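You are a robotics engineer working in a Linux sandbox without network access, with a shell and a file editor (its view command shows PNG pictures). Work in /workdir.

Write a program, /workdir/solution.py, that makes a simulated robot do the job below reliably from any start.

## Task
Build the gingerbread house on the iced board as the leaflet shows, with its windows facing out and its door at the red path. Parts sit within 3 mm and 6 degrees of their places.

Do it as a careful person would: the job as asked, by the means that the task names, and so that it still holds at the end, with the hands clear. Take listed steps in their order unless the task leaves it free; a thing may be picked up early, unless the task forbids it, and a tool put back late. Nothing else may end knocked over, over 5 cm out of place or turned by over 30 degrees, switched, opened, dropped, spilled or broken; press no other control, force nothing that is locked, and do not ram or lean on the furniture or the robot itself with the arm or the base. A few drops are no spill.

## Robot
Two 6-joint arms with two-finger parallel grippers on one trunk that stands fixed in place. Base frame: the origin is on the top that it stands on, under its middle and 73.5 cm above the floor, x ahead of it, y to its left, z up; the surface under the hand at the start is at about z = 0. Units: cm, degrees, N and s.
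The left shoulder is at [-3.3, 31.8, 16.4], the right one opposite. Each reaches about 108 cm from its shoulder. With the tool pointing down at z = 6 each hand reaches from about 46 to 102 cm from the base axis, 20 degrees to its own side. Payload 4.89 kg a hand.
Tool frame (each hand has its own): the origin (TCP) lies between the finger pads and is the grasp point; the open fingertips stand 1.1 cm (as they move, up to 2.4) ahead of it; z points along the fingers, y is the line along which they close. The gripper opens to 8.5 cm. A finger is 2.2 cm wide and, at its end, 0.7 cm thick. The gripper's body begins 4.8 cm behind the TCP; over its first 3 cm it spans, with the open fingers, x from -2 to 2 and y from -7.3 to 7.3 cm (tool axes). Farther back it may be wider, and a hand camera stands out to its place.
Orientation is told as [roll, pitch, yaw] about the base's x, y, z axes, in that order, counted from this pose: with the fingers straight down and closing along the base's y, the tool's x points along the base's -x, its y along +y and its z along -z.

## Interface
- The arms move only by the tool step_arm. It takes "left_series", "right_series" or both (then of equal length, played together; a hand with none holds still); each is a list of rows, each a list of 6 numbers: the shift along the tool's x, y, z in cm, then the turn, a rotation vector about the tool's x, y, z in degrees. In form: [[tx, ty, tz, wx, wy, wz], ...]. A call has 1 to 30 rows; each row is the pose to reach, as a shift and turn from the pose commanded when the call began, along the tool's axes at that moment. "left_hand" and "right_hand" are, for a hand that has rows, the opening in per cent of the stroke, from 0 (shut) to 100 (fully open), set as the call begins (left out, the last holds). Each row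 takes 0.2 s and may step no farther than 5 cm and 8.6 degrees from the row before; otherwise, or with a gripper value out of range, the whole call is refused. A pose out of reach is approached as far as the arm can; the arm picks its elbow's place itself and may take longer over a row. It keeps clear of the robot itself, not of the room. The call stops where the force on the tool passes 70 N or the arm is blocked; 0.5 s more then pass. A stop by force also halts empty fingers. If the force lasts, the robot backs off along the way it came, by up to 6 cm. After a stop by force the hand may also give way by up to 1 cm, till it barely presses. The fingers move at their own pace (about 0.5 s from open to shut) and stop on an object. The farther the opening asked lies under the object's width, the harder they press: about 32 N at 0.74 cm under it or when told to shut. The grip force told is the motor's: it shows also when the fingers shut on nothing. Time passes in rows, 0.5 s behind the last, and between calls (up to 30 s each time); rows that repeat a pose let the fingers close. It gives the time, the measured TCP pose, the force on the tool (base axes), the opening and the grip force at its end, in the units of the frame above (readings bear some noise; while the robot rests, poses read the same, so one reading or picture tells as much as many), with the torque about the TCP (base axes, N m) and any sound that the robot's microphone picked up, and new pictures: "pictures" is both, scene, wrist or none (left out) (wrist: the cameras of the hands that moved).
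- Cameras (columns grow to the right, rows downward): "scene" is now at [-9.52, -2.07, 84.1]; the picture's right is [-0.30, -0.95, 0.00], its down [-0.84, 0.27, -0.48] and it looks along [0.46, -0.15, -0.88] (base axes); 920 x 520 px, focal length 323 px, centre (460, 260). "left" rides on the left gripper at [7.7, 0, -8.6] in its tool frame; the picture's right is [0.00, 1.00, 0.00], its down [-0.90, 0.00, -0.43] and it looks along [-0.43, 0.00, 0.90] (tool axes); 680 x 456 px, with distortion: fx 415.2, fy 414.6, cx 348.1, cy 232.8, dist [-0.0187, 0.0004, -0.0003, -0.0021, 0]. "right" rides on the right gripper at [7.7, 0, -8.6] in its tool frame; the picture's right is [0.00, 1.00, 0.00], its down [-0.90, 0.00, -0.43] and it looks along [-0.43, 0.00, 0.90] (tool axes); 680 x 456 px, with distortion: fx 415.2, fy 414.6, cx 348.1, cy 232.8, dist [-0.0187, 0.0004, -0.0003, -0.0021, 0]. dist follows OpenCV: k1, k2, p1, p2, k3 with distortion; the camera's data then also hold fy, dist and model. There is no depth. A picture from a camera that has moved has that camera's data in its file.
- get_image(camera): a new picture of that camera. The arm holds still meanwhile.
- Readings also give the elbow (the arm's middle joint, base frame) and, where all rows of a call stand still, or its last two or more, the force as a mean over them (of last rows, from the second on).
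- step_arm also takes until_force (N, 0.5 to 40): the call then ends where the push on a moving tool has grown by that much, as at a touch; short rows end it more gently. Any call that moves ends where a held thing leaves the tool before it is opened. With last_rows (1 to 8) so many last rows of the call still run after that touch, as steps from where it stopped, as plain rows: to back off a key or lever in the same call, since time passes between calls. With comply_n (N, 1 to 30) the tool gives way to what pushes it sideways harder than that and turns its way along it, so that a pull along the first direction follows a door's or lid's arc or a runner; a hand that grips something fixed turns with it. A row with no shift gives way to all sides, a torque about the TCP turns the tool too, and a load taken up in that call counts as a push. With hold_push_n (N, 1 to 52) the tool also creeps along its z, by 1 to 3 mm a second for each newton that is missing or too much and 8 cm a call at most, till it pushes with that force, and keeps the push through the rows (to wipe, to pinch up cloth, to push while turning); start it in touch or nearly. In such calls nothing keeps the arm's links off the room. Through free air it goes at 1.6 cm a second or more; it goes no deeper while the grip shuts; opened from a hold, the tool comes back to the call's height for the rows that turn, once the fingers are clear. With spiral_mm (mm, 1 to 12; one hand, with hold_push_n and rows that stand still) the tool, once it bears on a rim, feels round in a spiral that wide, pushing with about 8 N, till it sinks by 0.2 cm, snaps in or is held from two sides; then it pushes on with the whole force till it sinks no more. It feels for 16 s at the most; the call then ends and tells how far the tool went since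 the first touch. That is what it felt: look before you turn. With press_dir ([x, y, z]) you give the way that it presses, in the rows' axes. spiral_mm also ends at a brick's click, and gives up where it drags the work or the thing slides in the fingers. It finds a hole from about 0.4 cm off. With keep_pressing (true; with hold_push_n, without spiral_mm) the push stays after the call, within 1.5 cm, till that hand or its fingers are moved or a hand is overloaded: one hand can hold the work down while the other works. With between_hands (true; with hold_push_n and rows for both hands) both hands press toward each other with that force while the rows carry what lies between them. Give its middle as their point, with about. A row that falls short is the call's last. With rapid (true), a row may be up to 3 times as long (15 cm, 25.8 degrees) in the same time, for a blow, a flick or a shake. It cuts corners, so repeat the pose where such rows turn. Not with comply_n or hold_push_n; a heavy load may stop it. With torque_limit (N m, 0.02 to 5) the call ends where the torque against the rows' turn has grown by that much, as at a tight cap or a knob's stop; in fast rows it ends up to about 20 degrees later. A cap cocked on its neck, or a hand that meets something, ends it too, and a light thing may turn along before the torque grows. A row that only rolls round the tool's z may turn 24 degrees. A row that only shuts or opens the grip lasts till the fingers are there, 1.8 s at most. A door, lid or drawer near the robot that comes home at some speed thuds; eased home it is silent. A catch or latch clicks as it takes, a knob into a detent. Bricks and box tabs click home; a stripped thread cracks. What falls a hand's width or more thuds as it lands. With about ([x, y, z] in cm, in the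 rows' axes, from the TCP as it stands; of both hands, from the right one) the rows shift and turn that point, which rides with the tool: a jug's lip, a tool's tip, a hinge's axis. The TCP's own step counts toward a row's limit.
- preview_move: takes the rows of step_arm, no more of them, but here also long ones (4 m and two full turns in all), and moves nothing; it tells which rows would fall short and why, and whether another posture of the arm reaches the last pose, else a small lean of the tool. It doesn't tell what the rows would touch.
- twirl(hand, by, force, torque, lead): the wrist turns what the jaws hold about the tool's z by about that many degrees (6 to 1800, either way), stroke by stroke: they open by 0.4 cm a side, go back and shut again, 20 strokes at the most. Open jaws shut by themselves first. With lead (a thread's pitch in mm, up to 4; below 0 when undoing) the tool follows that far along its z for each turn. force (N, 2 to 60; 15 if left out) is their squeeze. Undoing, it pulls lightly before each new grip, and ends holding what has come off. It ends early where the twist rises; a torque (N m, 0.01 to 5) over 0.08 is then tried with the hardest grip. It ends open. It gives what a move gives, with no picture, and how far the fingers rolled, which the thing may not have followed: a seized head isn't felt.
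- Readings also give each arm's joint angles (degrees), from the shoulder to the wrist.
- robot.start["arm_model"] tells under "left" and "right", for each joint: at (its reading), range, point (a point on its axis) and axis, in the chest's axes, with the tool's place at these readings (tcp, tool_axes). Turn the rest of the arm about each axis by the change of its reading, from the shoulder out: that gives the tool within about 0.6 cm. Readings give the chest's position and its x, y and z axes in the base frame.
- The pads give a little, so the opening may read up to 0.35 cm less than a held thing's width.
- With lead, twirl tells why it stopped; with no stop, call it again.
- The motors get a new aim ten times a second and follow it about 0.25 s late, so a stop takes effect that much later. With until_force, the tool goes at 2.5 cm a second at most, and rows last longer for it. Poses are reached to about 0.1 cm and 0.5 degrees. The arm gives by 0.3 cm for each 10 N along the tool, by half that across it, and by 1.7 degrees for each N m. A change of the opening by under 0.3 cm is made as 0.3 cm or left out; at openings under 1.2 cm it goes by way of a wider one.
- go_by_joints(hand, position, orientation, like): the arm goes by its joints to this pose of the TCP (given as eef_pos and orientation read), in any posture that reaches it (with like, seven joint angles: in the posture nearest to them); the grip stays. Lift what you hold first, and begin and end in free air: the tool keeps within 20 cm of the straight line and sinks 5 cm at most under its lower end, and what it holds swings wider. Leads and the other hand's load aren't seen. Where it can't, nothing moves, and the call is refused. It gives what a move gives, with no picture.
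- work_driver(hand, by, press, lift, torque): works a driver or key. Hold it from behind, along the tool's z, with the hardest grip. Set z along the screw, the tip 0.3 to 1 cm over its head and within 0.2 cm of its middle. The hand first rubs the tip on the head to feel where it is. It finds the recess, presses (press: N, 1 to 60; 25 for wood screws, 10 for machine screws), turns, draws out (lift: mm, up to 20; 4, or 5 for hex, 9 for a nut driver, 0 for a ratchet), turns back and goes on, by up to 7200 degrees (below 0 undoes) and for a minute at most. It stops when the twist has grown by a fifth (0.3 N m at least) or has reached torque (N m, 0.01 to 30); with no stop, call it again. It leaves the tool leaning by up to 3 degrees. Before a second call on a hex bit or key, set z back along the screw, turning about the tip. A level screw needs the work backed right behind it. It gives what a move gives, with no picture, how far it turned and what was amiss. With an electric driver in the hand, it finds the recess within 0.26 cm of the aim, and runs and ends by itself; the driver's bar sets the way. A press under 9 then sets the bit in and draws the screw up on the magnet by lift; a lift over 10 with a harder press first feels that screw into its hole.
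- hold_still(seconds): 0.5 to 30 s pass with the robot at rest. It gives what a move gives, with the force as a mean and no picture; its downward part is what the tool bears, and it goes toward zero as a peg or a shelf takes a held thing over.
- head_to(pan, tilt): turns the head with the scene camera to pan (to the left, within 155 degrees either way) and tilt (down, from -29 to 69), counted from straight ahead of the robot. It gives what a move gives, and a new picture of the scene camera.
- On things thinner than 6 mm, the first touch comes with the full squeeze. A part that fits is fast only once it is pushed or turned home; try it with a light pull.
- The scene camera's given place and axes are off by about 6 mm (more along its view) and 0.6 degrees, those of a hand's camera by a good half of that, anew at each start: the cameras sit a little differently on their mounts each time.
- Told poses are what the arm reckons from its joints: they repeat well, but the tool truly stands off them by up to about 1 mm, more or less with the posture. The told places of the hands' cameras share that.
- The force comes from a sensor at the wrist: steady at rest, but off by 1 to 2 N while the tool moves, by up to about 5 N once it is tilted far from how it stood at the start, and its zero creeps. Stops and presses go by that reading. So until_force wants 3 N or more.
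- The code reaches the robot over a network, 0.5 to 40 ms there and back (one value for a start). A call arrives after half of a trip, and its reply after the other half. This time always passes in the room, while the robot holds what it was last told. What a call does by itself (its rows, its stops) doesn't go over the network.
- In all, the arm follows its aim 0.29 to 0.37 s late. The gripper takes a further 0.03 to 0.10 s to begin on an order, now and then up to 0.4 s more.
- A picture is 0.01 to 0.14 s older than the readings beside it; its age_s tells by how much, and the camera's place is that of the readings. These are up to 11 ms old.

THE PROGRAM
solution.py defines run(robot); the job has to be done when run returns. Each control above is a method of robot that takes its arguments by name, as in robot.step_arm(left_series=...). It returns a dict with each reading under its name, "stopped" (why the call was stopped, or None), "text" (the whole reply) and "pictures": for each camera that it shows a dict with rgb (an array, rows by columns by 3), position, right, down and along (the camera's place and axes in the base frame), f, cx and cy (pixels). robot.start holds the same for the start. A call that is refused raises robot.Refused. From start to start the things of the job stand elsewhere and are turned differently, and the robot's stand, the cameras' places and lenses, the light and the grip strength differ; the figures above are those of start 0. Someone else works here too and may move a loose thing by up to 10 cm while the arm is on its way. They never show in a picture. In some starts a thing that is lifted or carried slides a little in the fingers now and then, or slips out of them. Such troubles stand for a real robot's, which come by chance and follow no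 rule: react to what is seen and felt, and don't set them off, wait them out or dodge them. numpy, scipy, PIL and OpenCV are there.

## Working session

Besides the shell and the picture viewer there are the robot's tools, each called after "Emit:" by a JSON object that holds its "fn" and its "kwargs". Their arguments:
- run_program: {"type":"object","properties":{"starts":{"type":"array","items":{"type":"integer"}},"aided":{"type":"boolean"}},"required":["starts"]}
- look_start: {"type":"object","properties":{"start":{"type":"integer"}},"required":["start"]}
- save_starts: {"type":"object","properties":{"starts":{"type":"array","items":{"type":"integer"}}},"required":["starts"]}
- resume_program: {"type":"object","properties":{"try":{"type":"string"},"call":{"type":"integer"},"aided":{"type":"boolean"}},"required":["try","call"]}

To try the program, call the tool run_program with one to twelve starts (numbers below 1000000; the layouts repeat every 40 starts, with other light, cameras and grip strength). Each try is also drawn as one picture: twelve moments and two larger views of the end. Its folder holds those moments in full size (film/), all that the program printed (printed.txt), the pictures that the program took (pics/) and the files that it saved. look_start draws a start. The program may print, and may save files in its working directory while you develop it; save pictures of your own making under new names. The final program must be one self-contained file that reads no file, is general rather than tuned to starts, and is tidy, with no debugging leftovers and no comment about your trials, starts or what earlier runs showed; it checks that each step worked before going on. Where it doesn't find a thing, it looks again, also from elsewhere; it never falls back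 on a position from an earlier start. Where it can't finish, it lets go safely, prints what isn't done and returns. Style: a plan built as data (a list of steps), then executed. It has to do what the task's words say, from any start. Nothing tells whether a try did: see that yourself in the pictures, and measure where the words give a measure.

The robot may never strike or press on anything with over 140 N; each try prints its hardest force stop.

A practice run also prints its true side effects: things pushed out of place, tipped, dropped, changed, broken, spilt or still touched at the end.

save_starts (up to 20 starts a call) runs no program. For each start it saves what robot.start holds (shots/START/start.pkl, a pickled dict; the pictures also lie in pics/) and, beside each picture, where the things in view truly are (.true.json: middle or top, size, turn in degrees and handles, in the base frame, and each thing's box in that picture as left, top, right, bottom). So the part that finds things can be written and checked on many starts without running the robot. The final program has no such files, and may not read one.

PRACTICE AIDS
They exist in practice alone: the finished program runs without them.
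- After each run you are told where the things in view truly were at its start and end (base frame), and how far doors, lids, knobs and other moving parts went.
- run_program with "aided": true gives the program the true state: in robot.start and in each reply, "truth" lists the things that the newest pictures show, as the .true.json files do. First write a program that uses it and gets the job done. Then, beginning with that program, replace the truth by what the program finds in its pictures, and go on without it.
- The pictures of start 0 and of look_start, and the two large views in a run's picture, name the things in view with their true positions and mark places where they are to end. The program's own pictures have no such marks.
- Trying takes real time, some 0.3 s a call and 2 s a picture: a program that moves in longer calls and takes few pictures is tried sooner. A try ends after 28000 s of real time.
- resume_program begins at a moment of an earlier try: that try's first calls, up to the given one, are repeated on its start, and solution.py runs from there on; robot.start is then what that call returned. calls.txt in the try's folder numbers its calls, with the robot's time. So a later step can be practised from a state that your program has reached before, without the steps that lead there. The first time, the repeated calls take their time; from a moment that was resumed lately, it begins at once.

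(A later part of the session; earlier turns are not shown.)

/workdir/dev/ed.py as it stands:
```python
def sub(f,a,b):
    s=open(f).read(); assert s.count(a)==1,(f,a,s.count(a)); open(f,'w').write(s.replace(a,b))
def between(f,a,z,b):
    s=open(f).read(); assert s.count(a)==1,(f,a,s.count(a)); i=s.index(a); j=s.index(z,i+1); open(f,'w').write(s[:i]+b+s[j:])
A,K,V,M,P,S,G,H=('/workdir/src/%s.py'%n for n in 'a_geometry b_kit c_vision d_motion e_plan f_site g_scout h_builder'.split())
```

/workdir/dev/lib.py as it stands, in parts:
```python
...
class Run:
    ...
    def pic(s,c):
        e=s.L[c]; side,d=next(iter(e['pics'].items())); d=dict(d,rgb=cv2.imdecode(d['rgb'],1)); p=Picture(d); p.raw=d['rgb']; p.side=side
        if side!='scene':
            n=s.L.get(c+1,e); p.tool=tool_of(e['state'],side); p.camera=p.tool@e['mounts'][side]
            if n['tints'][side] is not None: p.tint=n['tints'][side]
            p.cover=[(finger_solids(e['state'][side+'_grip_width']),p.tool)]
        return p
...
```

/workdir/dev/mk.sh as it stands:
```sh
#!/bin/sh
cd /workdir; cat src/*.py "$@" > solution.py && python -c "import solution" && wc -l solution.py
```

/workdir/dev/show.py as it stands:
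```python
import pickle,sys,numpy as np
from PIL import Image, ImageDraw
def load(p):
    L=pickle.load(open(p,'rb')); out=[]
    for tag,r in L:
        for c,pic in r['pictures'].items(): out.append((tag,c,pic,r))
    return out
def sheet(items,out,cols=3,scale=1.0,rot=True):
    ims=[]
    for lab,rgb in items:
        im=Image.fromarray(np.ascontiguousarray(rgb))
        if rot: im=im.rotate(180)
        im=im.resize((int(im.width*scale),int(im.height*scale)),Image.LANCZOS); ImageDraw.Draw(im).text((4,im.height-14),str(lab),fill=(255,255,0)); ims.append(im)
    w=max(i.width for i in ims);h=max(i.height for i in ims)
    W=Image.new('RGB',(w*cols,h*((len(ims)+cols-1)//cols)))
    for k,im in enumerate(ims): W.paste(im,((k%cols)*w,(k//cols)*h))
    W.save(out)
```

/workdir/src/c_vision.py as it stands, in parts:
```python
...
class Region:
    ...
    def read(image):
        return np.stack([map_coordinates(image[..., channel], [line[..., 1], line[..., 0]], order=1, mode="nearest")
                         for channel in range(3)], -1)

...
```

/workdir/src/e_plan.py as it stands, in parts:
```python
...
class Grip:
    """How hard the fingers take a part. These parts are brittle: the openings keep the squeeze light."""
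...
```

```bash
cd /workdir; cp solution.py /tmp/solution_dev.py; cat > solution.py <<'EOF'
import numpy as np
from PIL import Image
def run(robot):
    def g(w,pic='none'):
        r=robot.step_arm(right_series=[[0]*6]*2,right_hand=100*w/8.48,pictures=pic); return r
    def t(o,c):
        g(o); r=g(c); print(f"{o}>{c}: {r['right_grip_width']}/{r['right_finger_force']}{'!' if r['stopped'] else ''}",end='  ')
    for i in range(8): t(2.18,1.86)
    print()
    for i in range(8): t(2.16,1.82)
    print()
    for i in range(10): t(2.4,1.86)
    print()
    for i in range(10): t(2.4,1.82)
    print()
    for c in (1.78,1.74,1.7,1.66,1.62): t(2.1,c)
    print()
    r=g(4,'wrist'); Image.fromarray(np.asarray(r['pictures']['right']['rgb'])).save('after.png')
EOF
```

```text
(no output)
```

Emit:
{"fn": "resume_program", "kwargs": {"try": "048_start45", "call": 194}}

```text
start 45: the program ran to its end; ended at 658 s after 83 calls; force stops 0; side effects: none; picture: runs/049_start45/film.png
truly, at the start (base frame, cm): iced stone board middle [35.4, -10.3, 1.1], turned -96.0 degrees; gingerbread wall middle [23.5, 11.5, 3.4], turned -90.0 degrees; gingerbread wall middle [29.5, 11.5, 3.4], turned -90.0 degrees; door gable middle [35.5, 11.5, 5.9], turned -90.0 degrees; window gable middle [41.5, 11.5, 6.6], turned -90.0 degrees; gingerbread roof middle [27.6, -35.1, 1.1], turned 80.0 degrees; gingerbread roof middle [11.4, -28.2, 1.1], turned -177.0 degrees; pink ridge wafer middle [10.9, -16.1, 0.8], turned -121.0 degrees; red chimney middle [38.5, -31.9, 1.5], turned 31.0 degrees; biscuit tree middle [43.5, -35.5, 3.7], turned -90.0 degrees; biscuit tree middle [43.5, -28.7, 3.7], turned -90.0 degrees; orange lollipop middle [55.0, -37.1, 1.2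], turned -118.0 degrees; gingerbread leaflet middle [58.0, -11.9, 13.3], turned -91.0 degrees; black round brush middle [38.0, 31.0, 6.9], turned -90.0 degrees; pink round brush middle [38.0, 36.0, 6.9], turned -90.0 degrees
truly, at the end (base frame, cm): iced stone board middle [35.4, -10.3, 1.1], turned -96.0 degrees; door gable middle [31.3, -9.7, 6.9], turned -96.0 degrees; window gable middle [39.3, -10.6, 7.6], turned 84.0 degrees; gingerbread roof middle [35.7, -6.1, 8.9], turned 84.0 degrees; gingerbread roof middle [34.8, -14.3, 8.9], turned -96.0 degrees; pink ridge wafer middle [35.4, -10.1, 11.7], turned -96.0 degrees; red chimney middle [38.5, -31.8, 1.5], turned 31.0 degrees; biscuit tree middle [43.5, -35.5, 3.7], turned -90.0 degrees; biscuit tree middle [43.5, -28.7, 3.7], turned -90.0 degrees; gingerbread leaflet middle [58.0, -11.9, 13.3], turned -91.0 degrees; black round brush middle [38.0, 31.0, 6.9], turned -90.0 degrees; pink round brush middle [38.0, 36.0, 6.9], turned -90.0 degrees
2.18>1.86: 1.87/0.1!  2.18>1.86: 1.87/0.1  2.18>1.86: 1.87/0.0  2.18>1.86: 1.87/0.1  2.18>1.86: 1.87/0.0  2.18>1.86: 1.87/0.0  2.18>1.86: 1.87/0.0  2.18>1.86: 1.87/0.1  
2.16>1.82: 1.8/0.6  2.16>1.82: 1.8/0.3  2.16>1.82: 1.8/0.0  2.16>1.82: 1.8/0.1  2.16>1.82: 1.8/0.0  2.16>1.82: 1.8/0.1  2.16>1.82: 1.8/0.0  2.16>1.82: 1.8/0.1  
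2.4>1.86: 1.8/0.0  2.4>1.86: 1.8/0.0  2.4>1.86: 1.8/0.0  2.4>1.86: 1.8/0.0  2.4>1.86: 1.8/0.2  2.4>1.86: 1.84/0.1  2.4>1.86: 1.84/0.0  2.4>1.86: 1.84/0.2  2.4>1.86: 1.84/0.0  2.4>1.86: 1.84/0.1  
2.4>1.82: 1.84/0.0  2.4>1.82: 1.84/0.0  2.4>1.82: 1.84/0.1  2.4>1.82: 1.84/0.2  2.4>1.82: 1.84/0.0  2.4>1.82: 1.84/0.0  2.4>1.82: 1.84/0.1  2.4>1.82: 1.84/0.1  2.4>1.82: 1.84/0.1  2.4>1.82: 1.84/0.1  
2.1>1.78: 1.84/0.1  2.1>1.74: 1.8/2.3  2.1>1.7: 1.76/2.9  2.1>1.66: 1.76/3.0  2.1>1.62: 1.76/4.7
```

```bash
cd /workdir; python - <<'EOF'
exec(open('/workdir/dev/lib.py').read())
R=Run('048_start45'); a=R.pic(193).raw; b=np.array(Image.open('runs/049_start45/after.png'))[...,:3]
f=lambda im:cv2.resize(im[245:395,270:430],None,fx=4,fy=4,interpolation=cv2.INTER_CUBIC)
Image.fromarray(np.hstack([f(a),f(b)])).save('/tmp/a.png')
EOF
```

```text
(no output)
```

View /tmp/a.png

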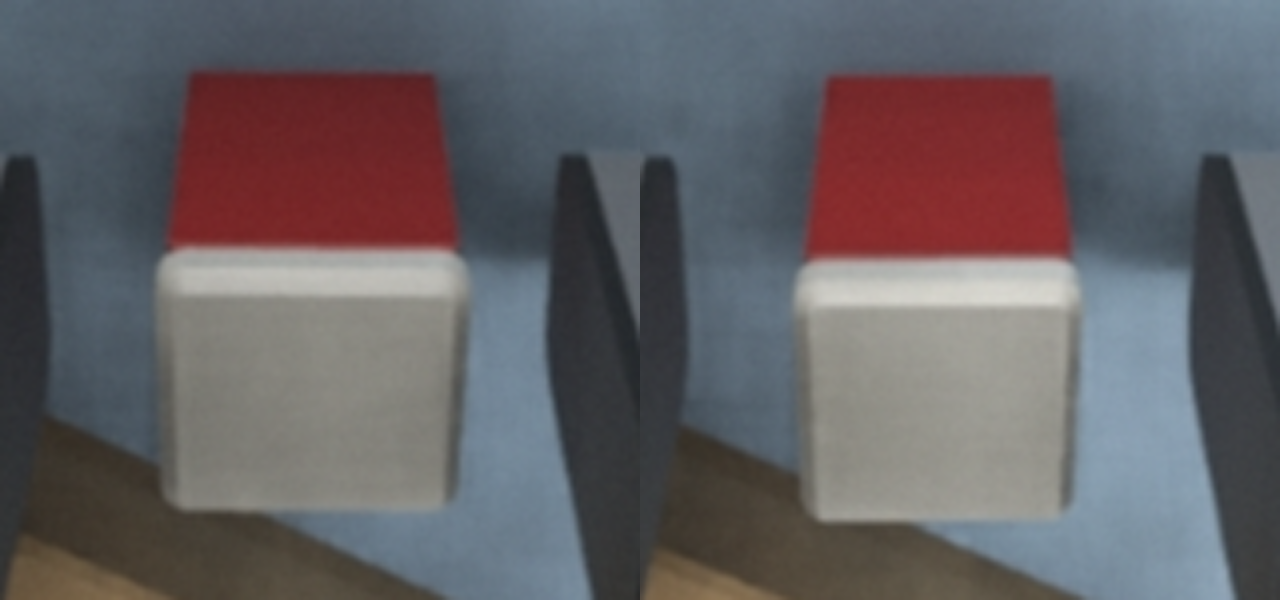

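```bash
cd /workdir; cat > solution.py <<'EOF'
import numpy as np
def run(robot):
    def g(w,pic='none'):
        r=robot.step_arm(right_series=[[0]*6]*2,right_hand=100*w/8.48,pictures=pic); return r
    def t(o,c):
        g(o); r=g(c); print(f"{r['right_grip_width']}/{r['right_finger_force']}{'!' if r['stopped'] else ''}",end='  ')
    for c in (2.02,2.0,1.98,1.96,1.94,1.92,1.9,1.88,1.86,1.84):
        print(c,end=': ')
        for i in range(5): t(2.4,c)
        print()
EOF
```

```text
(no output)
```

Emit:
{"fn": "resume_program", "kwargs": {"try": "048_start45", "call": 194}}

```text
start 45: the program ran to its end; ended at 679 s after 100 calls; force stops 0; side effects: house chimney is still touched; picture: runs/050_start45/film.png
truly, at the start (base frame, cm): iced stone board middle [35.4, -10.3, 1.1], turned -96.0 degrees; gingerbread wall middle [23.5, 11.5, 3.4], turned -90.0 degrees; gingerbread wall middle [29.5, 11.5, 3.4], turned -90.0 degrees; door gable middle [35.5, 11.5, 5.9], turned -90.0 degrees; window gable middle [41.5, 11.5, 6.6], turned -90.0 degrees; gingerbread roof middle [27.6, -35.1, 1.1], turned 80.0 degrees; gingerbread roof middle [11.4, -28.2, 1.1], turned -177.0 degrees; pink ridge wafer middle [10.9, -16.1, 0.8], turned -121.0 degrees; red chimney middle [38.5, -31.9, 1.5], turned 31.0 degrees; biscuit tree middle [43.5, -35.5, 3.7], turned -90.0 degrees; biscuit tree middle [43.5, -28.7, 3.7], turned -90.0 degrees; orange lollipop middle [55.0, -37.1, 1.2], turned -118.0 degrees; gingerbread leaflet middle [58.0, -11.9, 13.3], turned -91.0 degrees; black round brush middle [38.0, 31.0, 6.9], turned -90.0 degrees; pink round brush middle [38.0, 36.0, 6.9], turned -90.0 degrees
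truly, at the end (base frame, cm): iced stone board middle [35.4, -10.3, 1.1], turned -96.0 degrees; gingerbread wall middle [35.7, -6.6, 4.4], turned 174.0 degrees; door gable middle [31.3, -9.7, 6.9], turned -96.0 degrees; window gable middle [39.3, -10.6, 7.6], turned 84.0 degrees; gingerbread roof middle [35.7, -6.1, 8.9], turned 84.0 degrees; gingerbread roof middle [34.8, -14.3, 8.9], turned -96.0 degrees; pink ridge wafer middle [35.4, -10.1, 11.7], turned -96.0 degrees; red chimney middle [38.5, -31.8, 1.5], turned 31.0 degrees; biscuit tree middle [43.5, -35.5, 3.7], turned -90.0 degrees; biscuit tree middle [43.5, -28.7, 3.7], turned -90.0 degrees; gingerbread leaflet middle [58.0, -11.9, 13.3], turned -91.0 degrees; black round brush middle [38.0, 31.0, 6.9], turned -90.0 degrees; pink round brush middle [38.0, 36.0, 6.9], turned -90.0 degrees
2.02: 2.02/0.1  2.02/0.1  2.02/0.0  2.02/0.1  2.02/0.0  
2.0: 2.02/0.0  2.02/0.0  2.02/0.1  2.02/0.0  2.02/0.1  
1.98: 2.02/0.0  2.02/0.0  2.02/0.0  2.02/0.0  2.02/0.0  
1.96: 2.02/0.1  2.02/0.0  2.02/0.0  2.02/0.0  2.02/0.0  
1.94: 1.94/1.1  2.02/1.2  2.02/0.2  2.02/0.1  2.02/0.0  
1.92: 1.94/2.1  2.02/0.6  1.94/2.3  2.02/2.1  1.94/2.2  
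1.9: 2.02/1.4  1.94/2.2  2.02/1.8  1.94/2.3  2.02/1.3  
1.88: 1.94/1.5  1.94/2.9  2.02/2.1  1.94/2.7  1.94/3.0  
1.86: 1.94/3.6  1.94/4.0  1.94/4.0  1.94/3.7  1.94/4.0  
1.84: 1.94/3.7  1.94/3.8  1.94/3.5  1.94/3.5  1.94/4.0
```

```bash
cd /workdir; cat > /tmp/e5.py <<'EOF'
exec(open('/workdir/dev/ed.py').read())
between(P,"WAFER_SIDES = Grip(","CANDY = Grip(","""GENTLY = (0.08, 0.09, 0.1, 0.11, 0.12, 0.14, 0.17, 0.2, 0.23, 0.26, 0.29, 0.32)     # soft things dent from 7 N on
WAFER_SIDES, CHIMNEY_SIDES = Grip(2.2, GENTLY, 1.2), Grip(2.0, GENTLY, 1.2)
""")
EOF
python /tmp/e5.py; dev/mk.sh dev/tail.py; for d in runs/04[78]_*; do awk -v d=$d '/take (left|right) roof/{s=1;o=o" | "substr($4,1,1)} s&&/ \. .* w (1\.[0-9]*) f/{o=o" "$6"/"$8} /take  -> True|SETBACK/&&s{s=0} /SETBACK/{o=o" SB"} END{print substr(d,6),o}' $d/trace.txt; done; awk '/do left roof/{n++} n>=1&&n<=3' runs/048_start56/trace.txt | grep "choose\|SETBACK\|TRUE\|NOTED\|left the\| f [1-9]" | cut -c1-170
```

```text
2454 solution.py
047_start29  | r 1.6/4.8 | r 1.6/3.9 1.57/6.1 SB | r 1.6/5.1 SB
047_start32  | l | l 1.65/3.1 1.6/5.5 | l 1.6/3.8 1.6/6.3 SB
047_start33  SB | l 1.61/4.8 SB | l 1.61/3.3 1.61/4.9 | r 1.61/4.9
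047_start35  | r 1.6/5.4 | l 1.6/3.8 1.6/5.6
047_start37  | l 1.6/6.0 | l 1.6/5.1
047_start38  SB | r 1.59/6.0 | l 1.59/4.9
047_start45  | l 1.58/5.0 | l 1.58/3.9 1.55/6.3 SB SB SB SB SB SB SB SB SB SB SB
047_start52  | r 1.59/3.5 1.59/5.5 | r 1.59/3.5 1.59/5.6
048_start41  SB | l 1.63/3.9 1.61/5.6 | l 1.63/3.1 1.61/5.1 SB
048_start44  | l 1.6/4.0 1.6/7.6 | r 1.6/6.2
048_start45  | l 1.58/4.8 | l 1.58/3.8 1.58/6.1 SB SB SB SB SB SB SB SB SB SB SB
048_start46  | r 1.59/6.0 | r 1.52/44.3 1.52/9.5 SB | l | l | l 1.56/5.8 | r 1.52/4.8
048_start48  | r 1.58/5.2 | r 1.55/4.9 SB
048_start50  | l 1.6/5.2 | l 1.6/6.5 SB
048_start51  | r 1.56/3.8 1.56/5.3 | l 1.6/4.0 1.6/5.0
048_start53  | l 1.6/4.6 | l 1.55/5.5
048_start56  | l 1.65/3.5 1.59/6.6 1.25/0.1 SB | l 1.59/5.6 1.39/0.1 SB | l 1.59/4.2 1.59/7.1 SB | l 1.59/4.4 1.59/6.8 | l 1.59/3.5 1.57/7.1
048_start60  | r 1.6/5.6 | l 1.6/5.5
  [109 324s] choose left roof -> (Move(1.82 left roof <26.87,-36.45,-0.04 h8.3 t0.1> grasp1.64<-0.31,0.00,3.20 h90.0 t0.0> to roof<31.30,-7.93,8.08 h88.9 t39.9>)) cpu1.7
    [118 350s]   . left w 1.65 f 3.5 F [0.2, -0.8, 0.5] z 3.11  
    [120 353s]   . left w 1.59 f 6.6 F [0.4, -1.1, 0.3] z 3.11  
    [121 354s]   . left w 1.25 f 0.1 F [0.4, -0.9, -0.2] z 6.16 stopped in row 5 (left hand): the held thing left the tool; the comman 
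    [121 354s]   TRUE held off (tool) [ 0.09 -0.06  2.98] yaw 9.0 tilt 0 vs <26.89,-36.46,2.98 h8.6 t0.1>
  [121 354s] SETBACK in take the roof slipped out of the fingers
    [132 390s] NOTED roof <26.74,-36.40,-0.01 h8.6 t1.6> askew True depth 0.0 (array([0.09, 0.  , 0.01]), 9.0, 0)
  [138 416s] choose left roof -> (Move(1.96 left roof <26.74,-36.40,-0.01 h8.6 t1.6> grasp1.64<-0.31,0.00,3.20 h105.0 t0.0> to roof<31.31,-7.96,8.10 h88.9 t40.0>)) 
    [148 448s]   . left w 1.59 f 5.6 F [0.6, -0.9, 0.3] z 3.14  
    [149 449s]   . left w 1.39 f 0.1 F [0.5, -0.5, 0.1] z 6.13 stopped in row 6 (left hand): the held thing left the tool; the comman 
    [149 449s]   TRUE held off (tool) [ 0.12 -0.05  2.94] yaw 12.0 tilt 0 vs <26.80,-36.39,2.94 h8.6 t0.1>
  [149 449s] SETBACK in take the roof slipped out of the fingers
    [158 482s] NOTED roof <26.67,-36.33,-0.01 h12.2 t1.6> askew True depth 0.0 (array([0.06, 0.04, 0.01]), 12.0, 0)
  [164 509s] choose left roof -> (Move(1.96 left roof <26.67,-36.33,-0.01 h12.2 t1.6> grasp1.64<-0.31,0.00,3.20 h75.0 t0.0> to roof<31.35,-7.95,8.08 h88.8 t40.0>)) cpu1.0
    [174 541s]   . left w 1.59 f 4.2 F [0.4, -0.5, 0.9] z 3.09  
    [176 543s]   . left w 1.59 f 7.1 F [0.5, -0.5, 0.7] z 3.09  
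    [177 545s]   TRUE held off (tool) [-0.02 -0.02  0.01] yaw 13.0 tilt 0 vs <26.73,-36.28,3.01 h12.2 t0.3>
        [178 548s]   . left w 1.19 f 0.2 F [0.1, -0.6, -0.1] z 22.8 stopped in row 10 (left hand): the held thing left the tool; the comma 
        [178 548s]   TRUE held off (tool) [ 0.13 -1.7  20.17] yaw 27.0 tilt 3 vs <33.48,-27.46,19.70 h37.9 t13.5>
      [178 548s] SETBACK in hover the left arm was stopped on its way
```

```bash
cd /workdir; awk '/do right roof/{n++} n>=1' runs/048_start46/trace.txt | awk '/do ridge/{exit} {print}' | grep "choose\|SETBACK\|TRUE\|NOTED\|left the\| f [1-9]\|take  ->\|SOUND\|seek" | cut -c1-200 | head -36
```

```text
  [214 636s] choose right roof -> (Move(2.82 right roof <22.11,-28.81,0.01 h-137.9 t0.0> grasp1.64<-0.61,0.17,3.40 h-30.0 t15.0> to roof<40.59,-20.32,8.09 h-91.4 t40.1>)) cpu1.1
    [223 659s]   . right w 1.52 f 44.3 F [-0.3, -0.1, 0.5] z 3.34  
    [224 660s]   . right w 1.52 f 9.5 F [-0.6, 0.1, -0.7] z 4.15 stopped in row 2 (right hand): the held thing left the tool; the comma 
    [224 660s]   TRUE held off (tool) [-0.08  0.    0.2 ] yaw -138.0 tilt 0 vs <22.28,-28.71,0.81 h-137.6 t0.1>
  [224 660s] take  -> True 
        [225 661s]   . right w 1.4 f 0.1 F [-0.7, 0.5, 0.1] z 11.51 stopped in row 3 (right hand): the held thing left the tool; the comma 
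        [225 661s]   TRUE held off (tool) [-0.09  0.41  8.44] yaw -138.0 tilt 0 vs <24.47,-28.61,8.17 h-137.6 t0.2>
      [225 661s] SETBACK in hover the right arm was stopped on its way
    [236 697s] seek  -> (<22.12,-28.65,0.54 h-136.9 t2.8> 0.45) cpu5.9
    [236 697s] NOTED roof <22.12,-28.65,0.54 h-136.9 t2.8> askew True depth 0.0 (array([ 0.15, -0.09,  1.66]), -138.0, 0)
  [243 731s] choose right roof -> (Move(5.88 left roof <22.12,-28.65,0.54 h-136.9 t2.8> grasp6.8<0.00,2.65,-1.50 h90.0 t8.0> to roof<22.55,12.66,25.95 h-29.6 t86.4>) Move(0.00 right roof <22.12,-28.65
  [247 780s] take  -> False 
    [254 810s] seek  -> (<22.17,-28.63,-0.02 h-136.9 t2.0> 0.41) cpu6.2
    [254 810s] NOTED roof <22.17,-28.63,-0.02 h-136.9 t2.0> askew True depth 0.0 (array([ 0.16, -0.04,  0.02]), -138.0, 0)
  [261 843s] choose right roof -> (Move(1.69 left roof <22.17,-28.63,-0.02 h-136.9 t2.0> grasp1.64<-0.40,-0.34,3.40 h-105.0 t15.0> to roof<40.56,-20.36,8.12 h-91.4 t39.9>)) 
  [264 852s] take  -> False 
    [272 882s] seek  -> (<19.37,-22.11,-0.01 h-136.4 t1.8> 0.37) cpu5.8
    [272 882s] NOTED roof <19.37,-22.11,-0.01 h-136.4 t1.8> askew True depth 0.0 (array([ 0.16, -0.07,  0.01]), -138.0, 0)
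  [279 915s] choose right roof -> (Move(1.73 left roof <19.37,-22.11,-0.01 h-136.4 t1.8> grasp1.64<-0.40,-0.34,3.40 h-105.0 t15.0> to roof<40.60,-20.36,8.13 h-91.3 t39.9>)) 
    [286 932s]   . left w 1.56 f 5.8 F [0.3, 1.1, 1.2] z 3.36  
    [287 934s]   TRUE held off (tool) [ 0.2 -0.  -0.1] yaw -138.0 tilt 0 vs <19.54,-22.32,2.95 h-137.4 t3.9>
  [287 934s] take  -> True 
        [288 938s]   TRUE held off (tool) [ 0.16 -0.02 -0.15] yaw -92.0 tilt 36 vs <40.52,-22.96,11.16 h-91.2 t39.7>
      [289 957s]   TRUE held off (tool) [ 0.15 -0.02 -0.16] yaw -93.0 tilt 36 vs <40.50,-22.95,11.15 h-91.6 t39.9>
        [290 964s]   . left w 1.56 f 5.6 F [-1.6, 1.2, 0.1] z 11.19  
        [290 964s]   TRUE held off (tool) [ 0.17  0.04 -0.13] yaw -92.0 tilt 37 vs <40.70,-20.51,8.34 h-91.4 t40.3>
        [291 966s]   . left w 1.56 f 5.8 F [-0.6, 0.2, 1.5] z 10.94  
        [291 966s]   TRUE held off (tool) [ 0.19  0.04 -0.08] yaw -92.0 tilt 38 vs <40.60,-20.34,8.07 h-91.6 t39.9>
    [300 992s] seek  -> (<40.47,-20.34,7.93 h-90.7 t41.8> 0.37) cpu9.9
    [300 992s] NOTED roof <40.47,-20.34,7.93 h-90.7 t41.8> askew True depth 1.0 (array([ 0.06, -0.02,  0.15]), -93.0, 40)
  [306 1021s] choose right roof -> (Move(1.58 right roof <40.47,-20.34,7.93 h-90.7 t41.8> grasp1.64<-0.31,0.00,3.20 h90.0 t0.0> to roof<40.63,-20.27,8.10 h-91.4 t39.7>)) cpu1.2
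    [315 1047s]   . right w 1.52 f 4.8 F [1.4, 0.1, -1.2] z 10.79  
    [316 1049s]   TRUE held off (tool) [ 0.37  0.03 -0.17] yaw -93.0 tilt 40 vs <40.10,-22.59,11.20 h-90.0 t37.7>
  [316 1049s] take  -> True cpu1.7
        [317 1051s]   TRUE held off (tool) [ 0.39  0.02 -0.08] yaw -95.0 tilt 42 vs <40.63,-22.81,11.11 h-91.3 t39.9>
      [319 1056s]   TRUE held off (tool) [ 0.39  0.02 -0.08] yaw -95.0 tilt 42 vs <40.63,-22.81,11.11 h-91.3 t39.9>
```

```bash
cd /workdir; wc -l src/*.py; cat dev/mk.sh; ls runs | tail -15
```

```text
   139 src/a_geometry.py
   189 src/b_kit.py
   512 src/c_vision.py
   287 src/d_motion.py
   171 src/e_plan.py
   219 src/f_site.py
   297 src/g_scout.py
   530 src/h_builder.py
  2344 total
#!/bin/sh
cd /workdir; cat src/*.py "$@" > solution.py && python -c "import solution" && wc -l solution.py
047_start38
047_start45
047_start52
048_start41
048_start44
048_start45
048_start46
048_start48
048_start50
048_start51
048_start53
048_start56
048_start60
049_start45
050_start45
```

```bash
cd /workdir; cat src/a_geometry.py src/b_kit.py
```

```text
"""Builds the gingerbread house on the iced board. Units: cm, degrees, N, s."""
from collections import Counter
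from contextlib import suppress
from copy import copy
from dataclasses import dataclass, field, replace
from functools import partial
from itertools import chain, groupby, product

import cv2
import numpy as np
from scipy.ndimage import map_coordinates, uniform_filter1d
from scipy.spatial.transform import Rotation

# ------------------------------------------------------------------ geometry

X, Y, Z = np.eye(3)
DOWN = np.diag([-1.0, 1.0, -1.0])   # the tool's axes at orientation [0, 0, 0]


class Setback(Exception):
    """Something did not work out; the step may be tried again."""


def pose(place=(0, 0, 0), axes=np.eye(3)):
    frame = np.eye(4)
    frame[:3, :3], frame[:3, 3] = axes, place
    return frame


def shift(x=0.0, y=0.0, z=0.0):
    return pose((x, y, z))


def turn(axis, degrees=1.0):
    return pose(axes=cv2.Rodrigues(np.radians(degrees) * np.asarray(axis, float))[0])


def inverse(frame):
    return pose(-frame[:3, :3].T @ frame[:3, 3], frame[:3, :3].T)


def apply(frame, points):
    return np.asarray(points, float) @ frame[:3, :3].T + frame[:3, 3]


def from_row(row):
    """The pose that a shift and a rotation vector stand for."""
    return shift(*row[:3]) @ turn(row[3:6])


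def to_row(frame):
    return np.r_[frame[:3, 3], Rotation.from_matrix(frame[:3, :3]).as_rotvec(degrees=True)]


def apart(first, second):
    """The distance and the angle between two poses."""
    row = to_row(inverse(first) @ second)
    return np.linalg.norm(row[:3]), np.linalg.norm(row[3:])


def heading(frame):
    return np.degrees(np.arctan2(frame[1, 0], frame[0, 0]))


def unit(vectors):
    return vectors / np.maximum(np.linalg.norm(vectors, axis=-1, keepdims=True), 1e-12)


def rectangle(half_x, half_y, x=0.0, y=0.0):
    return np.array([[-1, -1], [1, -1], [1, 1], [-1, 1]]) * [half_x, half_y] + [x, y]


def ellipse(half_x, half_y, x=0.0, y=0.0, corners=16):
    angles = np.arange(corners) * 2 * np.pi / corners
    scale = 2 / (1 + np.cos(np.pi / corners))
    return np.c_[np.cos(angles), np.sin(angles)] * [half_x, half_y] * scale + [x, y]


def rounded(half_x, half_y, radius, steps=6):
    angles = np.radians([90 * (quarter + i / steps) for quarter in range(4) for i in range(steps + 1)])
    middles = np.repeat([[1, 1], [-1, 1], [-1, -1], [1, -1]], steps + 1, axis=0)
    return middles * [half_x - radius, half_y - radius] + radius * np.c_[np.cos(angles), np.sin(angles)]


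def mirrored(half):
    """An outline from its half at x >= 0."""
    return np.array(list(half) + [(-x, y) for x, y in reversed(half) if x > 0])


class Prism:
    """An outline, with any holes, drawn out along the z axis of a frame."""

    def __init__(self, colour, loops, low, high, frame=np.eye(4), sharp=True):
        self.colour, self.low, self.high, self.frame, self.sharp = colour, low, high, frame, sharp
        self.first = np.vstack(loops)
        self.side = np.vstack([np.roll(loop, -1, axis=0) - loop for loop in loops])
        least, most = np.r_[self.first.min(0), low], np.r_[self.first.max(0), high]
        self.middle, self.radius = (least + most) / 2, np.linalg.norm(most - least) / 2

    def hit(self, eye, rays):
        """How far each ray goes till it meets the solid."""
        caps = (np.array([[self.low], [self.high]]) - eye[2]) / (rays[:, 2] + 1e-12)
        near, far = np.maximum(caps.min(0), 0), caps.max(0)
        across = np.c_[rays[:, 1] + 1e-9, -rays[:, 0]]
        offset, slant = self.first - eye[:2], across @ -self.side.T + 1e-15
        share = across @ offset.T / slant
        reach = (offset[:, 0] * self.side[:, 1] - offset[:, 1] * self.side[:, 0]) / slant
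        crossing = (share >= 0) & (share < 1) & (reach > near[:, None])
        way = np.where(crossing.sum(1) % 2, near, np.where(crossing, reach, np.inf).min(1))
        return np.where(way <= far, way, np.inf)

    def edges(self, eye, spacing):
        """Points on the solid's edges, and the edges' directions there."""
        flat = np.c_[self.side, np.zeros(len(self.side))]
        foot, head = (np.c_[self.first, np.full(len(flat), z)] for z in (self.low, self.high))
        starts, spans = np.vstack([foot, head, foot]), np.vstack([flat, flat, head - foot])
        counts = np.ceil(np.linalg.norm(spans, axis=1) / spacing).astype(int)
        shares = np.concatenate([(np.arange(count) + 0.5) / count for count in counts])
        spans = np.repeat(spans, counts, axis=0)
        return np.repeat(starts, counts, axis=0) + shares[:, None] * spans, unit(spans)


class Ball:
    def __init__(self, colour, radius, place=(0, 0, 0), sharp=True):
        self.colour, self.radius, self.sharp = colour, radius, sharp
        self.frame, self.middle = pose(place), np.zeros(3)

    def hit(self, eye, rays):
        nearest = -rays @ eye
        room = self.radius ** 2 - eye @ eye + nearest ** 2
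        return np.where(room > 0, nearest - np.sqrt(np.abs(room)), np.inf)

    def edges(self, eye, spacing):
        """Points on the ball's rim as the eye sees it, and the rim's directions there."""
        toward, lean = unit(eye), self.radius / np.linalg.norm(eye)
        side = unit(np.cross(toward, [0.3, 0.5, 0.8]))
        angles = np.arange(0, 2 * np.pi, spacing / self.radius)[:, None]
        outward = np.cos(angles) * side + np.sin(angles) * np.cross(toward, side)
        return self.radius * (outward * np.sqrt(1 - lean ** 2) + toward * lean), np.cross(toward, outward)


# ------------------------------------------------------------------- the kit

# Each colour's brightness, redness and blueness: logarithms, counted from the table's.
COLOURS = {
    "table": (-0.15, 0, 0), "white": (0.2, 0.15, -0.135), "dark": (-0.95, 0.07, -0.05),
    "brown": (-0.7, 0.55, -0.51), "wood": (-0.2, 0.31, -0.36), "pink": (-0.25, 0.52, 0.04),
    "red": (-1.15, 0.85, -0.08), "green": (-0.45, -0.38, -0.66), "orange": (-0.15, 0.65, -1.0),
    "yellow": (-0.35, 0.38, -0.95),
}
COLOUR = {name: index for index, name in enumerate(COLOURS)}

UPRIGHT = turn(X, 90)               # stands an outline on its foot, its face toward -y
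SLOPE = 40.0                        # of the roof
APEX = 5.0 + 5.4 * np.tan(np.radians(SLOPE))
FLOOR = 1.4                         # height of the grooves' floor
TAB = 4.08                          # from a gable's apex to the middle of its tabs
KNOB = -0.31                        # from a roof's middle to its holes and knob, toward the eave
STICK = 4.3                         # from the lollipop's middle to its tip


@dataclass(eq=False)
class Shape:
    """What a thing looks like, and the room that it takes."""
    solids: list
    key: str                        # the colours to seek it by
    spot: tuple                     # the middle of those colours
    area: tuple                     # the least and most of them that a view from above shows
    blocks: list                    # (low corner, high corner, frame) of boxes that hold it
    period: float = 360             # it looks the same after this turn about z


def block(half_x, half_y, low, high, x=0.0, y=0.0, frame=np.eye(4)):
    return np.array([x - half_x, y - half_y, low]), np.array([x + half_x, y + half_y, high]), frame


def plate(colour, loops, half=0.3, sharp=True):
    return Prism(colour, loops, -half, half, UPRIGHT, sharp)


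def icing(colour, outline, height=0.04):
    """A picture on the face of an upright plate."""
    return Prism(colour, [outline], 0.3, 0.3 + height, UPRIGHT, sharp=False)


def window(half, x, z):
    return [icing("white", rectangle(half, half, x, z), 0.06),
            icing("yellow", rectangle(half - 0.17, half - 0.17, x, z), 0.07)]


def ribbon(points, half):
    points = np.asarray(points, float)
    along = unit(np.gradient(points, axis=0))
    return np.vstack([points + along[:, ::-1] * [half, -half], (points - along[:, ::-1] * [half, -half])[::-1]])


def slope_frame(side):
    """On a gable's slope at its tab: x down the slope, z out of it."""
    return turn(Z, 90 - 90 * side) @ shift(z=APEX) @ turn(Y, SLOPE) @ shift(x=TAB)


def wall_shape():
    outline = mirrored([(5.8, 0), (5.8, 6), (4.5, 6), (4.35, 5.7), (4.35, 2.77), (3.65, 2.77),
                        (3.65, 5.7), (3.5, 6)])
    solids = [plate("brown", [outline]), icing("white", rectangle(3.25, 0.15, 0, 1.3), 0.1),
              *window(0.97, -1.7, 3.25), *window(0.97, 1.7, 3.25)]
    return Shape(solids, "brown", (0, 0, 3), (5, 150), [block(5.8, 0.3, 0, 6)])


def gable_shape(height, front):
    tab = apply(slope_frame(1), [(0.6, 0, 0), (0.6, 0, 0.75), (0.37, 0, 1), (-0.37, 0, 1),
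                                 (-0.6, 0, 0.75), (-0.6, 0, 0)])[:, ::2]
    outline = mirrored([(3.1, 0), (3.25, 0.35), (3.25, 2.8), (3.95, 2.8), (3.95, 0.35), (4.1, 0), (5.4, 0),
                        (5.4, 5), *map(tuple, tab), (0.3, APEX - 0.25), (0.3, height - 0.2), (0.15, height)])
    trim = icing("white", ribbon([(-4.1, 5), (0, 8.5), (4.1, 5)], 0.2), 0.1)
    blocks = [block(5.4, 0.3, 0, 5), block(0.3, 0.3, 5, height)]
    for side in (1, -1):
        blocks += [block(3.5, 0.3, -4, 0, -0.55, frame=slope_frame(side)),
                   block(0.6, 0.3, 0, 1, frame=slope_frame(side))]
    return Shape([plate("brown", [outline]), trim, *front], "brown", (0, 0, 4), (5, 200), blocks)


def roof_shape():
    holes = [rectangle(0.68, 0.41, KNOB, y) for y in (-4, 4)]
    along = np.linspace(-5.45, 5.45, 25)
    wave = 0.7 * np.abs(np.sin(along * np.pi / 1.817))
    solids = [Prism("brown", [rectangle(3.4, 5.78), *holes], 0, 0.6),
              Prism("green", [ellipse(0.78, 0.78, KNOB, corners=10)], 0.6, 1.6, sharp=False),
              Ball("green", 0.74, (KNOB, 0, 1.5), sharp=False)]
    solids += [Prism("white", [ribbon(np.c_[x + wave, along], 0.09)], 0.6, 0.74, sharp=False)
               for x in (-2.66, 0.94, 2.34)]
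    blocks = [block(3.4, 5.8, 0, 0.6), block(0.8, 0.8, 0.6, 2.2, KNOB)]
    return Shape(solids, "green", (KNOB, 0, 1.5), (0.8, 9), blocks)


def wafer_shape():
    solids = [Prism("pink", [rectangle(1.1, 5.6), rectangle(0.4, 0.4, 0, 4), rectangle(0.4, 0.4, 0, -4)], 0, 1.5)]
    solids += [Ball("white", 0.22, (0, 0.8 * i, 1.5), sharp=False) for i in range(-3, 4)]
    return Shape(solids, "pink", (0, 0, 1), (6, 70), [block(1.1, 5.6, 0, 1.5)], 180)


def chimney_shape():
    solids = [Prism("red", [rectangle(1, 1)], 0, 2.6), Prism("white", [rounded(1.06, 1.06, 0.2, 2)], 2.6, 2.95)]
    return Shape(solids, "red pink", (0, 0, 1.2), (0.4, 16), [block(1, 1, 0, 3)], 90)


def tree_shape():
    crown = [(2.1, 1.35), (1.05, 3.15), (1.65, 3.15), (0.62, 4.8), (1.2, 4.8), (0, 6.6)]
    solids = [plate("brown", [mirrored([(0.8, 0), (0.8, 1.35), *crown])], 0.31)]
    solids += [Prism("green", [mirrored(crown)], face - 0.001, face + 0.001, UPRIGHT, sharp=False) for face in (-0.31, 0.31)]
    blocks = [block(2.1, 0.3, 1.35, 3.5), block(1.3, 0.3, 0, 6.6)]
    return Shape(solids, "green", (0, 0, 3.3), (1, 25), blocks, 180)


def lollipop_shape():
    solids = [Ball("orange", 1.15), Prism("white", [ellipse(1.15, 1.15)], -0.15, 0.19),
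              Prism("white", [ellipse(0.22, 0.22, corners=10)], -STICK, -1)]
    return Shape(solids, "orange", (0, 0, 0), (0.8, 12), [block(0.9, 0.9, -1, 1), block(0.25, 0.25, -STICK, -1)])


def board_shape():
    half = 0.4
    quarter = [(3.6 - half, 4 + half), (3.6 - half, 5.875), (3.6 + half, 5.875), (3.6 + half, 4 + half),
               (5.53, 4 + half), (5.53, 4 - half), (3.6 + half, 4 - half)]
    grooves = mirrored(quarter + [(x, -y) for x, y in reversed(quarter)])
    loops = [rounded(11.8, 8.3, 2), grooves, rectangle(3.6 - half, 4 - half), rectangle(0.885, half, -9, -4.5),
             rectangle(0.885, half, 9, 3), ellipse(0.29, 0.29, 8.5, -5.8, 8)]
    solids = [Prism("dark", [rectangle(12.5, 9)], 0, FLOOR, sharp=False), Prism("white", loops, 2.02, 2.08),
              Prism(None, loops, FLOOR, 2.02, sharp=False)]       # the icing's sides may be light or in shade
    solids += [Prism("red", [ellipse(0.81, 0.455, x, y)], 2.08, 2.14)
               for x, y in ((0, -5.2), (-0.3, -6.4), (0.2, -7.6))]
    return Shape(solids, "white", (0, 0, 2), (100, np.inf), [block(12.5, 9, 0, 2.1)])


def leaflet_shape():
    """A tent of card, open at its ends."""
    lean, back = shift(y=-9.65) @ turn(X, -27), shift(y=9.65) @ turn(X, 12.4)
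    solids = [Prism("white", [rectangle(21, 0.15, 0, 0.15)], 0, 29.7, lean)]
    blocks = [block(21, 0.3, 0, 29.7, y=0.3, frame=lean), block(21, 0.5, 0, 27, frame=back), block(21, 9.65, 0, 0.4),
              block(17, 4, 0, 18, y=3.65), block(17, 7, 0, 9, y=2.65)]
    return Shape(solids, "white", tuple(apply(lean, (0, 0, 4))), (150, np.inf), blocks)


def rack_shape(outline, holes, key, spot, area):
    solids = [Prism("wood", [outline, *holes], 0.4, 1.6), Prism("wood", [outline], 0, 0.4)]
    return Shape(solids, key, spot, area, [block(*outline.max(0), 0, 1.6)])


def loaded(holder, contents):
    """The shape of a rack or the board with parts, given as (shape, pose), on it."""
    whole = replace(holder, solids=list(holder.solids), blocks=list(holder.blocks))
    for shape, place in contents:
        whole.blocks += [(low, high, place @ frame) for low, high, frame in shape.blocks]
        for solid in shape.solids:
            whole.solids.append(copy(solid))
            whole.solids[-1].frame = place @ solid.frame
    return whole


WALL, ROOF, WAFER, CHIMNEY = wall_shape(), roof_shape(), wafer_shape(), chimney_shape()
TREE, LOLLIPOP, BOARD, LEAFLET = tree_shape(), lollipop_shape(), board_shape(), leaflet_shape()
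SMALL = TREE, LOLLIPOP              # the fingers hide most of these
ARCH = mirrored([(1, 0), (1, 0.68), (0.85, 0.85), (0.5, 0.97), (0, 1)])
DOOR_GABLE = gable_shape(11.0, [icing("white", ARCH * [1.42, 3.9] + [0, 0.85], 0.06),
                                icing("red", ARCH * [1.22, 3.72] + [0, 0.85], 0.07),
                                icing("white", ellipse(0.6, 0.6, 0, 6.3, 8), 0.06)])
WINDOW_GABLE = gable_shape(12.3, window(1.5, 0, 4.15))
PLATE_RACK = rack_shape(rounded(6.6, 10.5, 0.5, 2), [rectangle(6, 0.4, 0, y) for y in (-9, -3, 3, 9)],
                        "brown wood", (0, 0, 2), (15, np.inf))
TREE_RACK = rack_shape(rounded(9, 1.5, 0.5, 2), [rectangle(0.9, 0.37, x) for x in (0, -6.8)],
                       "green", (0, 0, 3.7), (1, 25))


def finger_solids(width):
    """The fingers as the hand's camera sees them, drawn a little large."""
    tip, pad = fingertip(width) + 0.25, width / 2
    outline = np.array([(pad - 0.05, tip), (pad + 1, tip), (pad + 1.7, tip - 0.6), (pad + 1.7, tip - 4),
                        (pad + 3.8, tip - 4.2), (8, -8), (pad - 0.05, -8)])
    knuckle = np.array([(pad + 0.1, tip - 4), (pad + 3.8, tip - 4.2), (8, -8), (0, -8), (0, -5),
                        (min(pad, 1.5), -5)])
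    sideways = pose(axes=np.c_[Y, Z, X])
    return [Prism(None, [loop * [side, 1]], -half, half, sideways)
            for side in (1, -1) for loop, half in ((outline, 1.3), (knuckle, 2.0))]


def fingertip(width):
    """How far the fingertips stand ahead of the TCP at this opening."""
    return np.interp(width, [0, 2.1, 4.2, 6.4, 8.5], [2.45, 2.45, 2.25, 1.85, 1.15])
```

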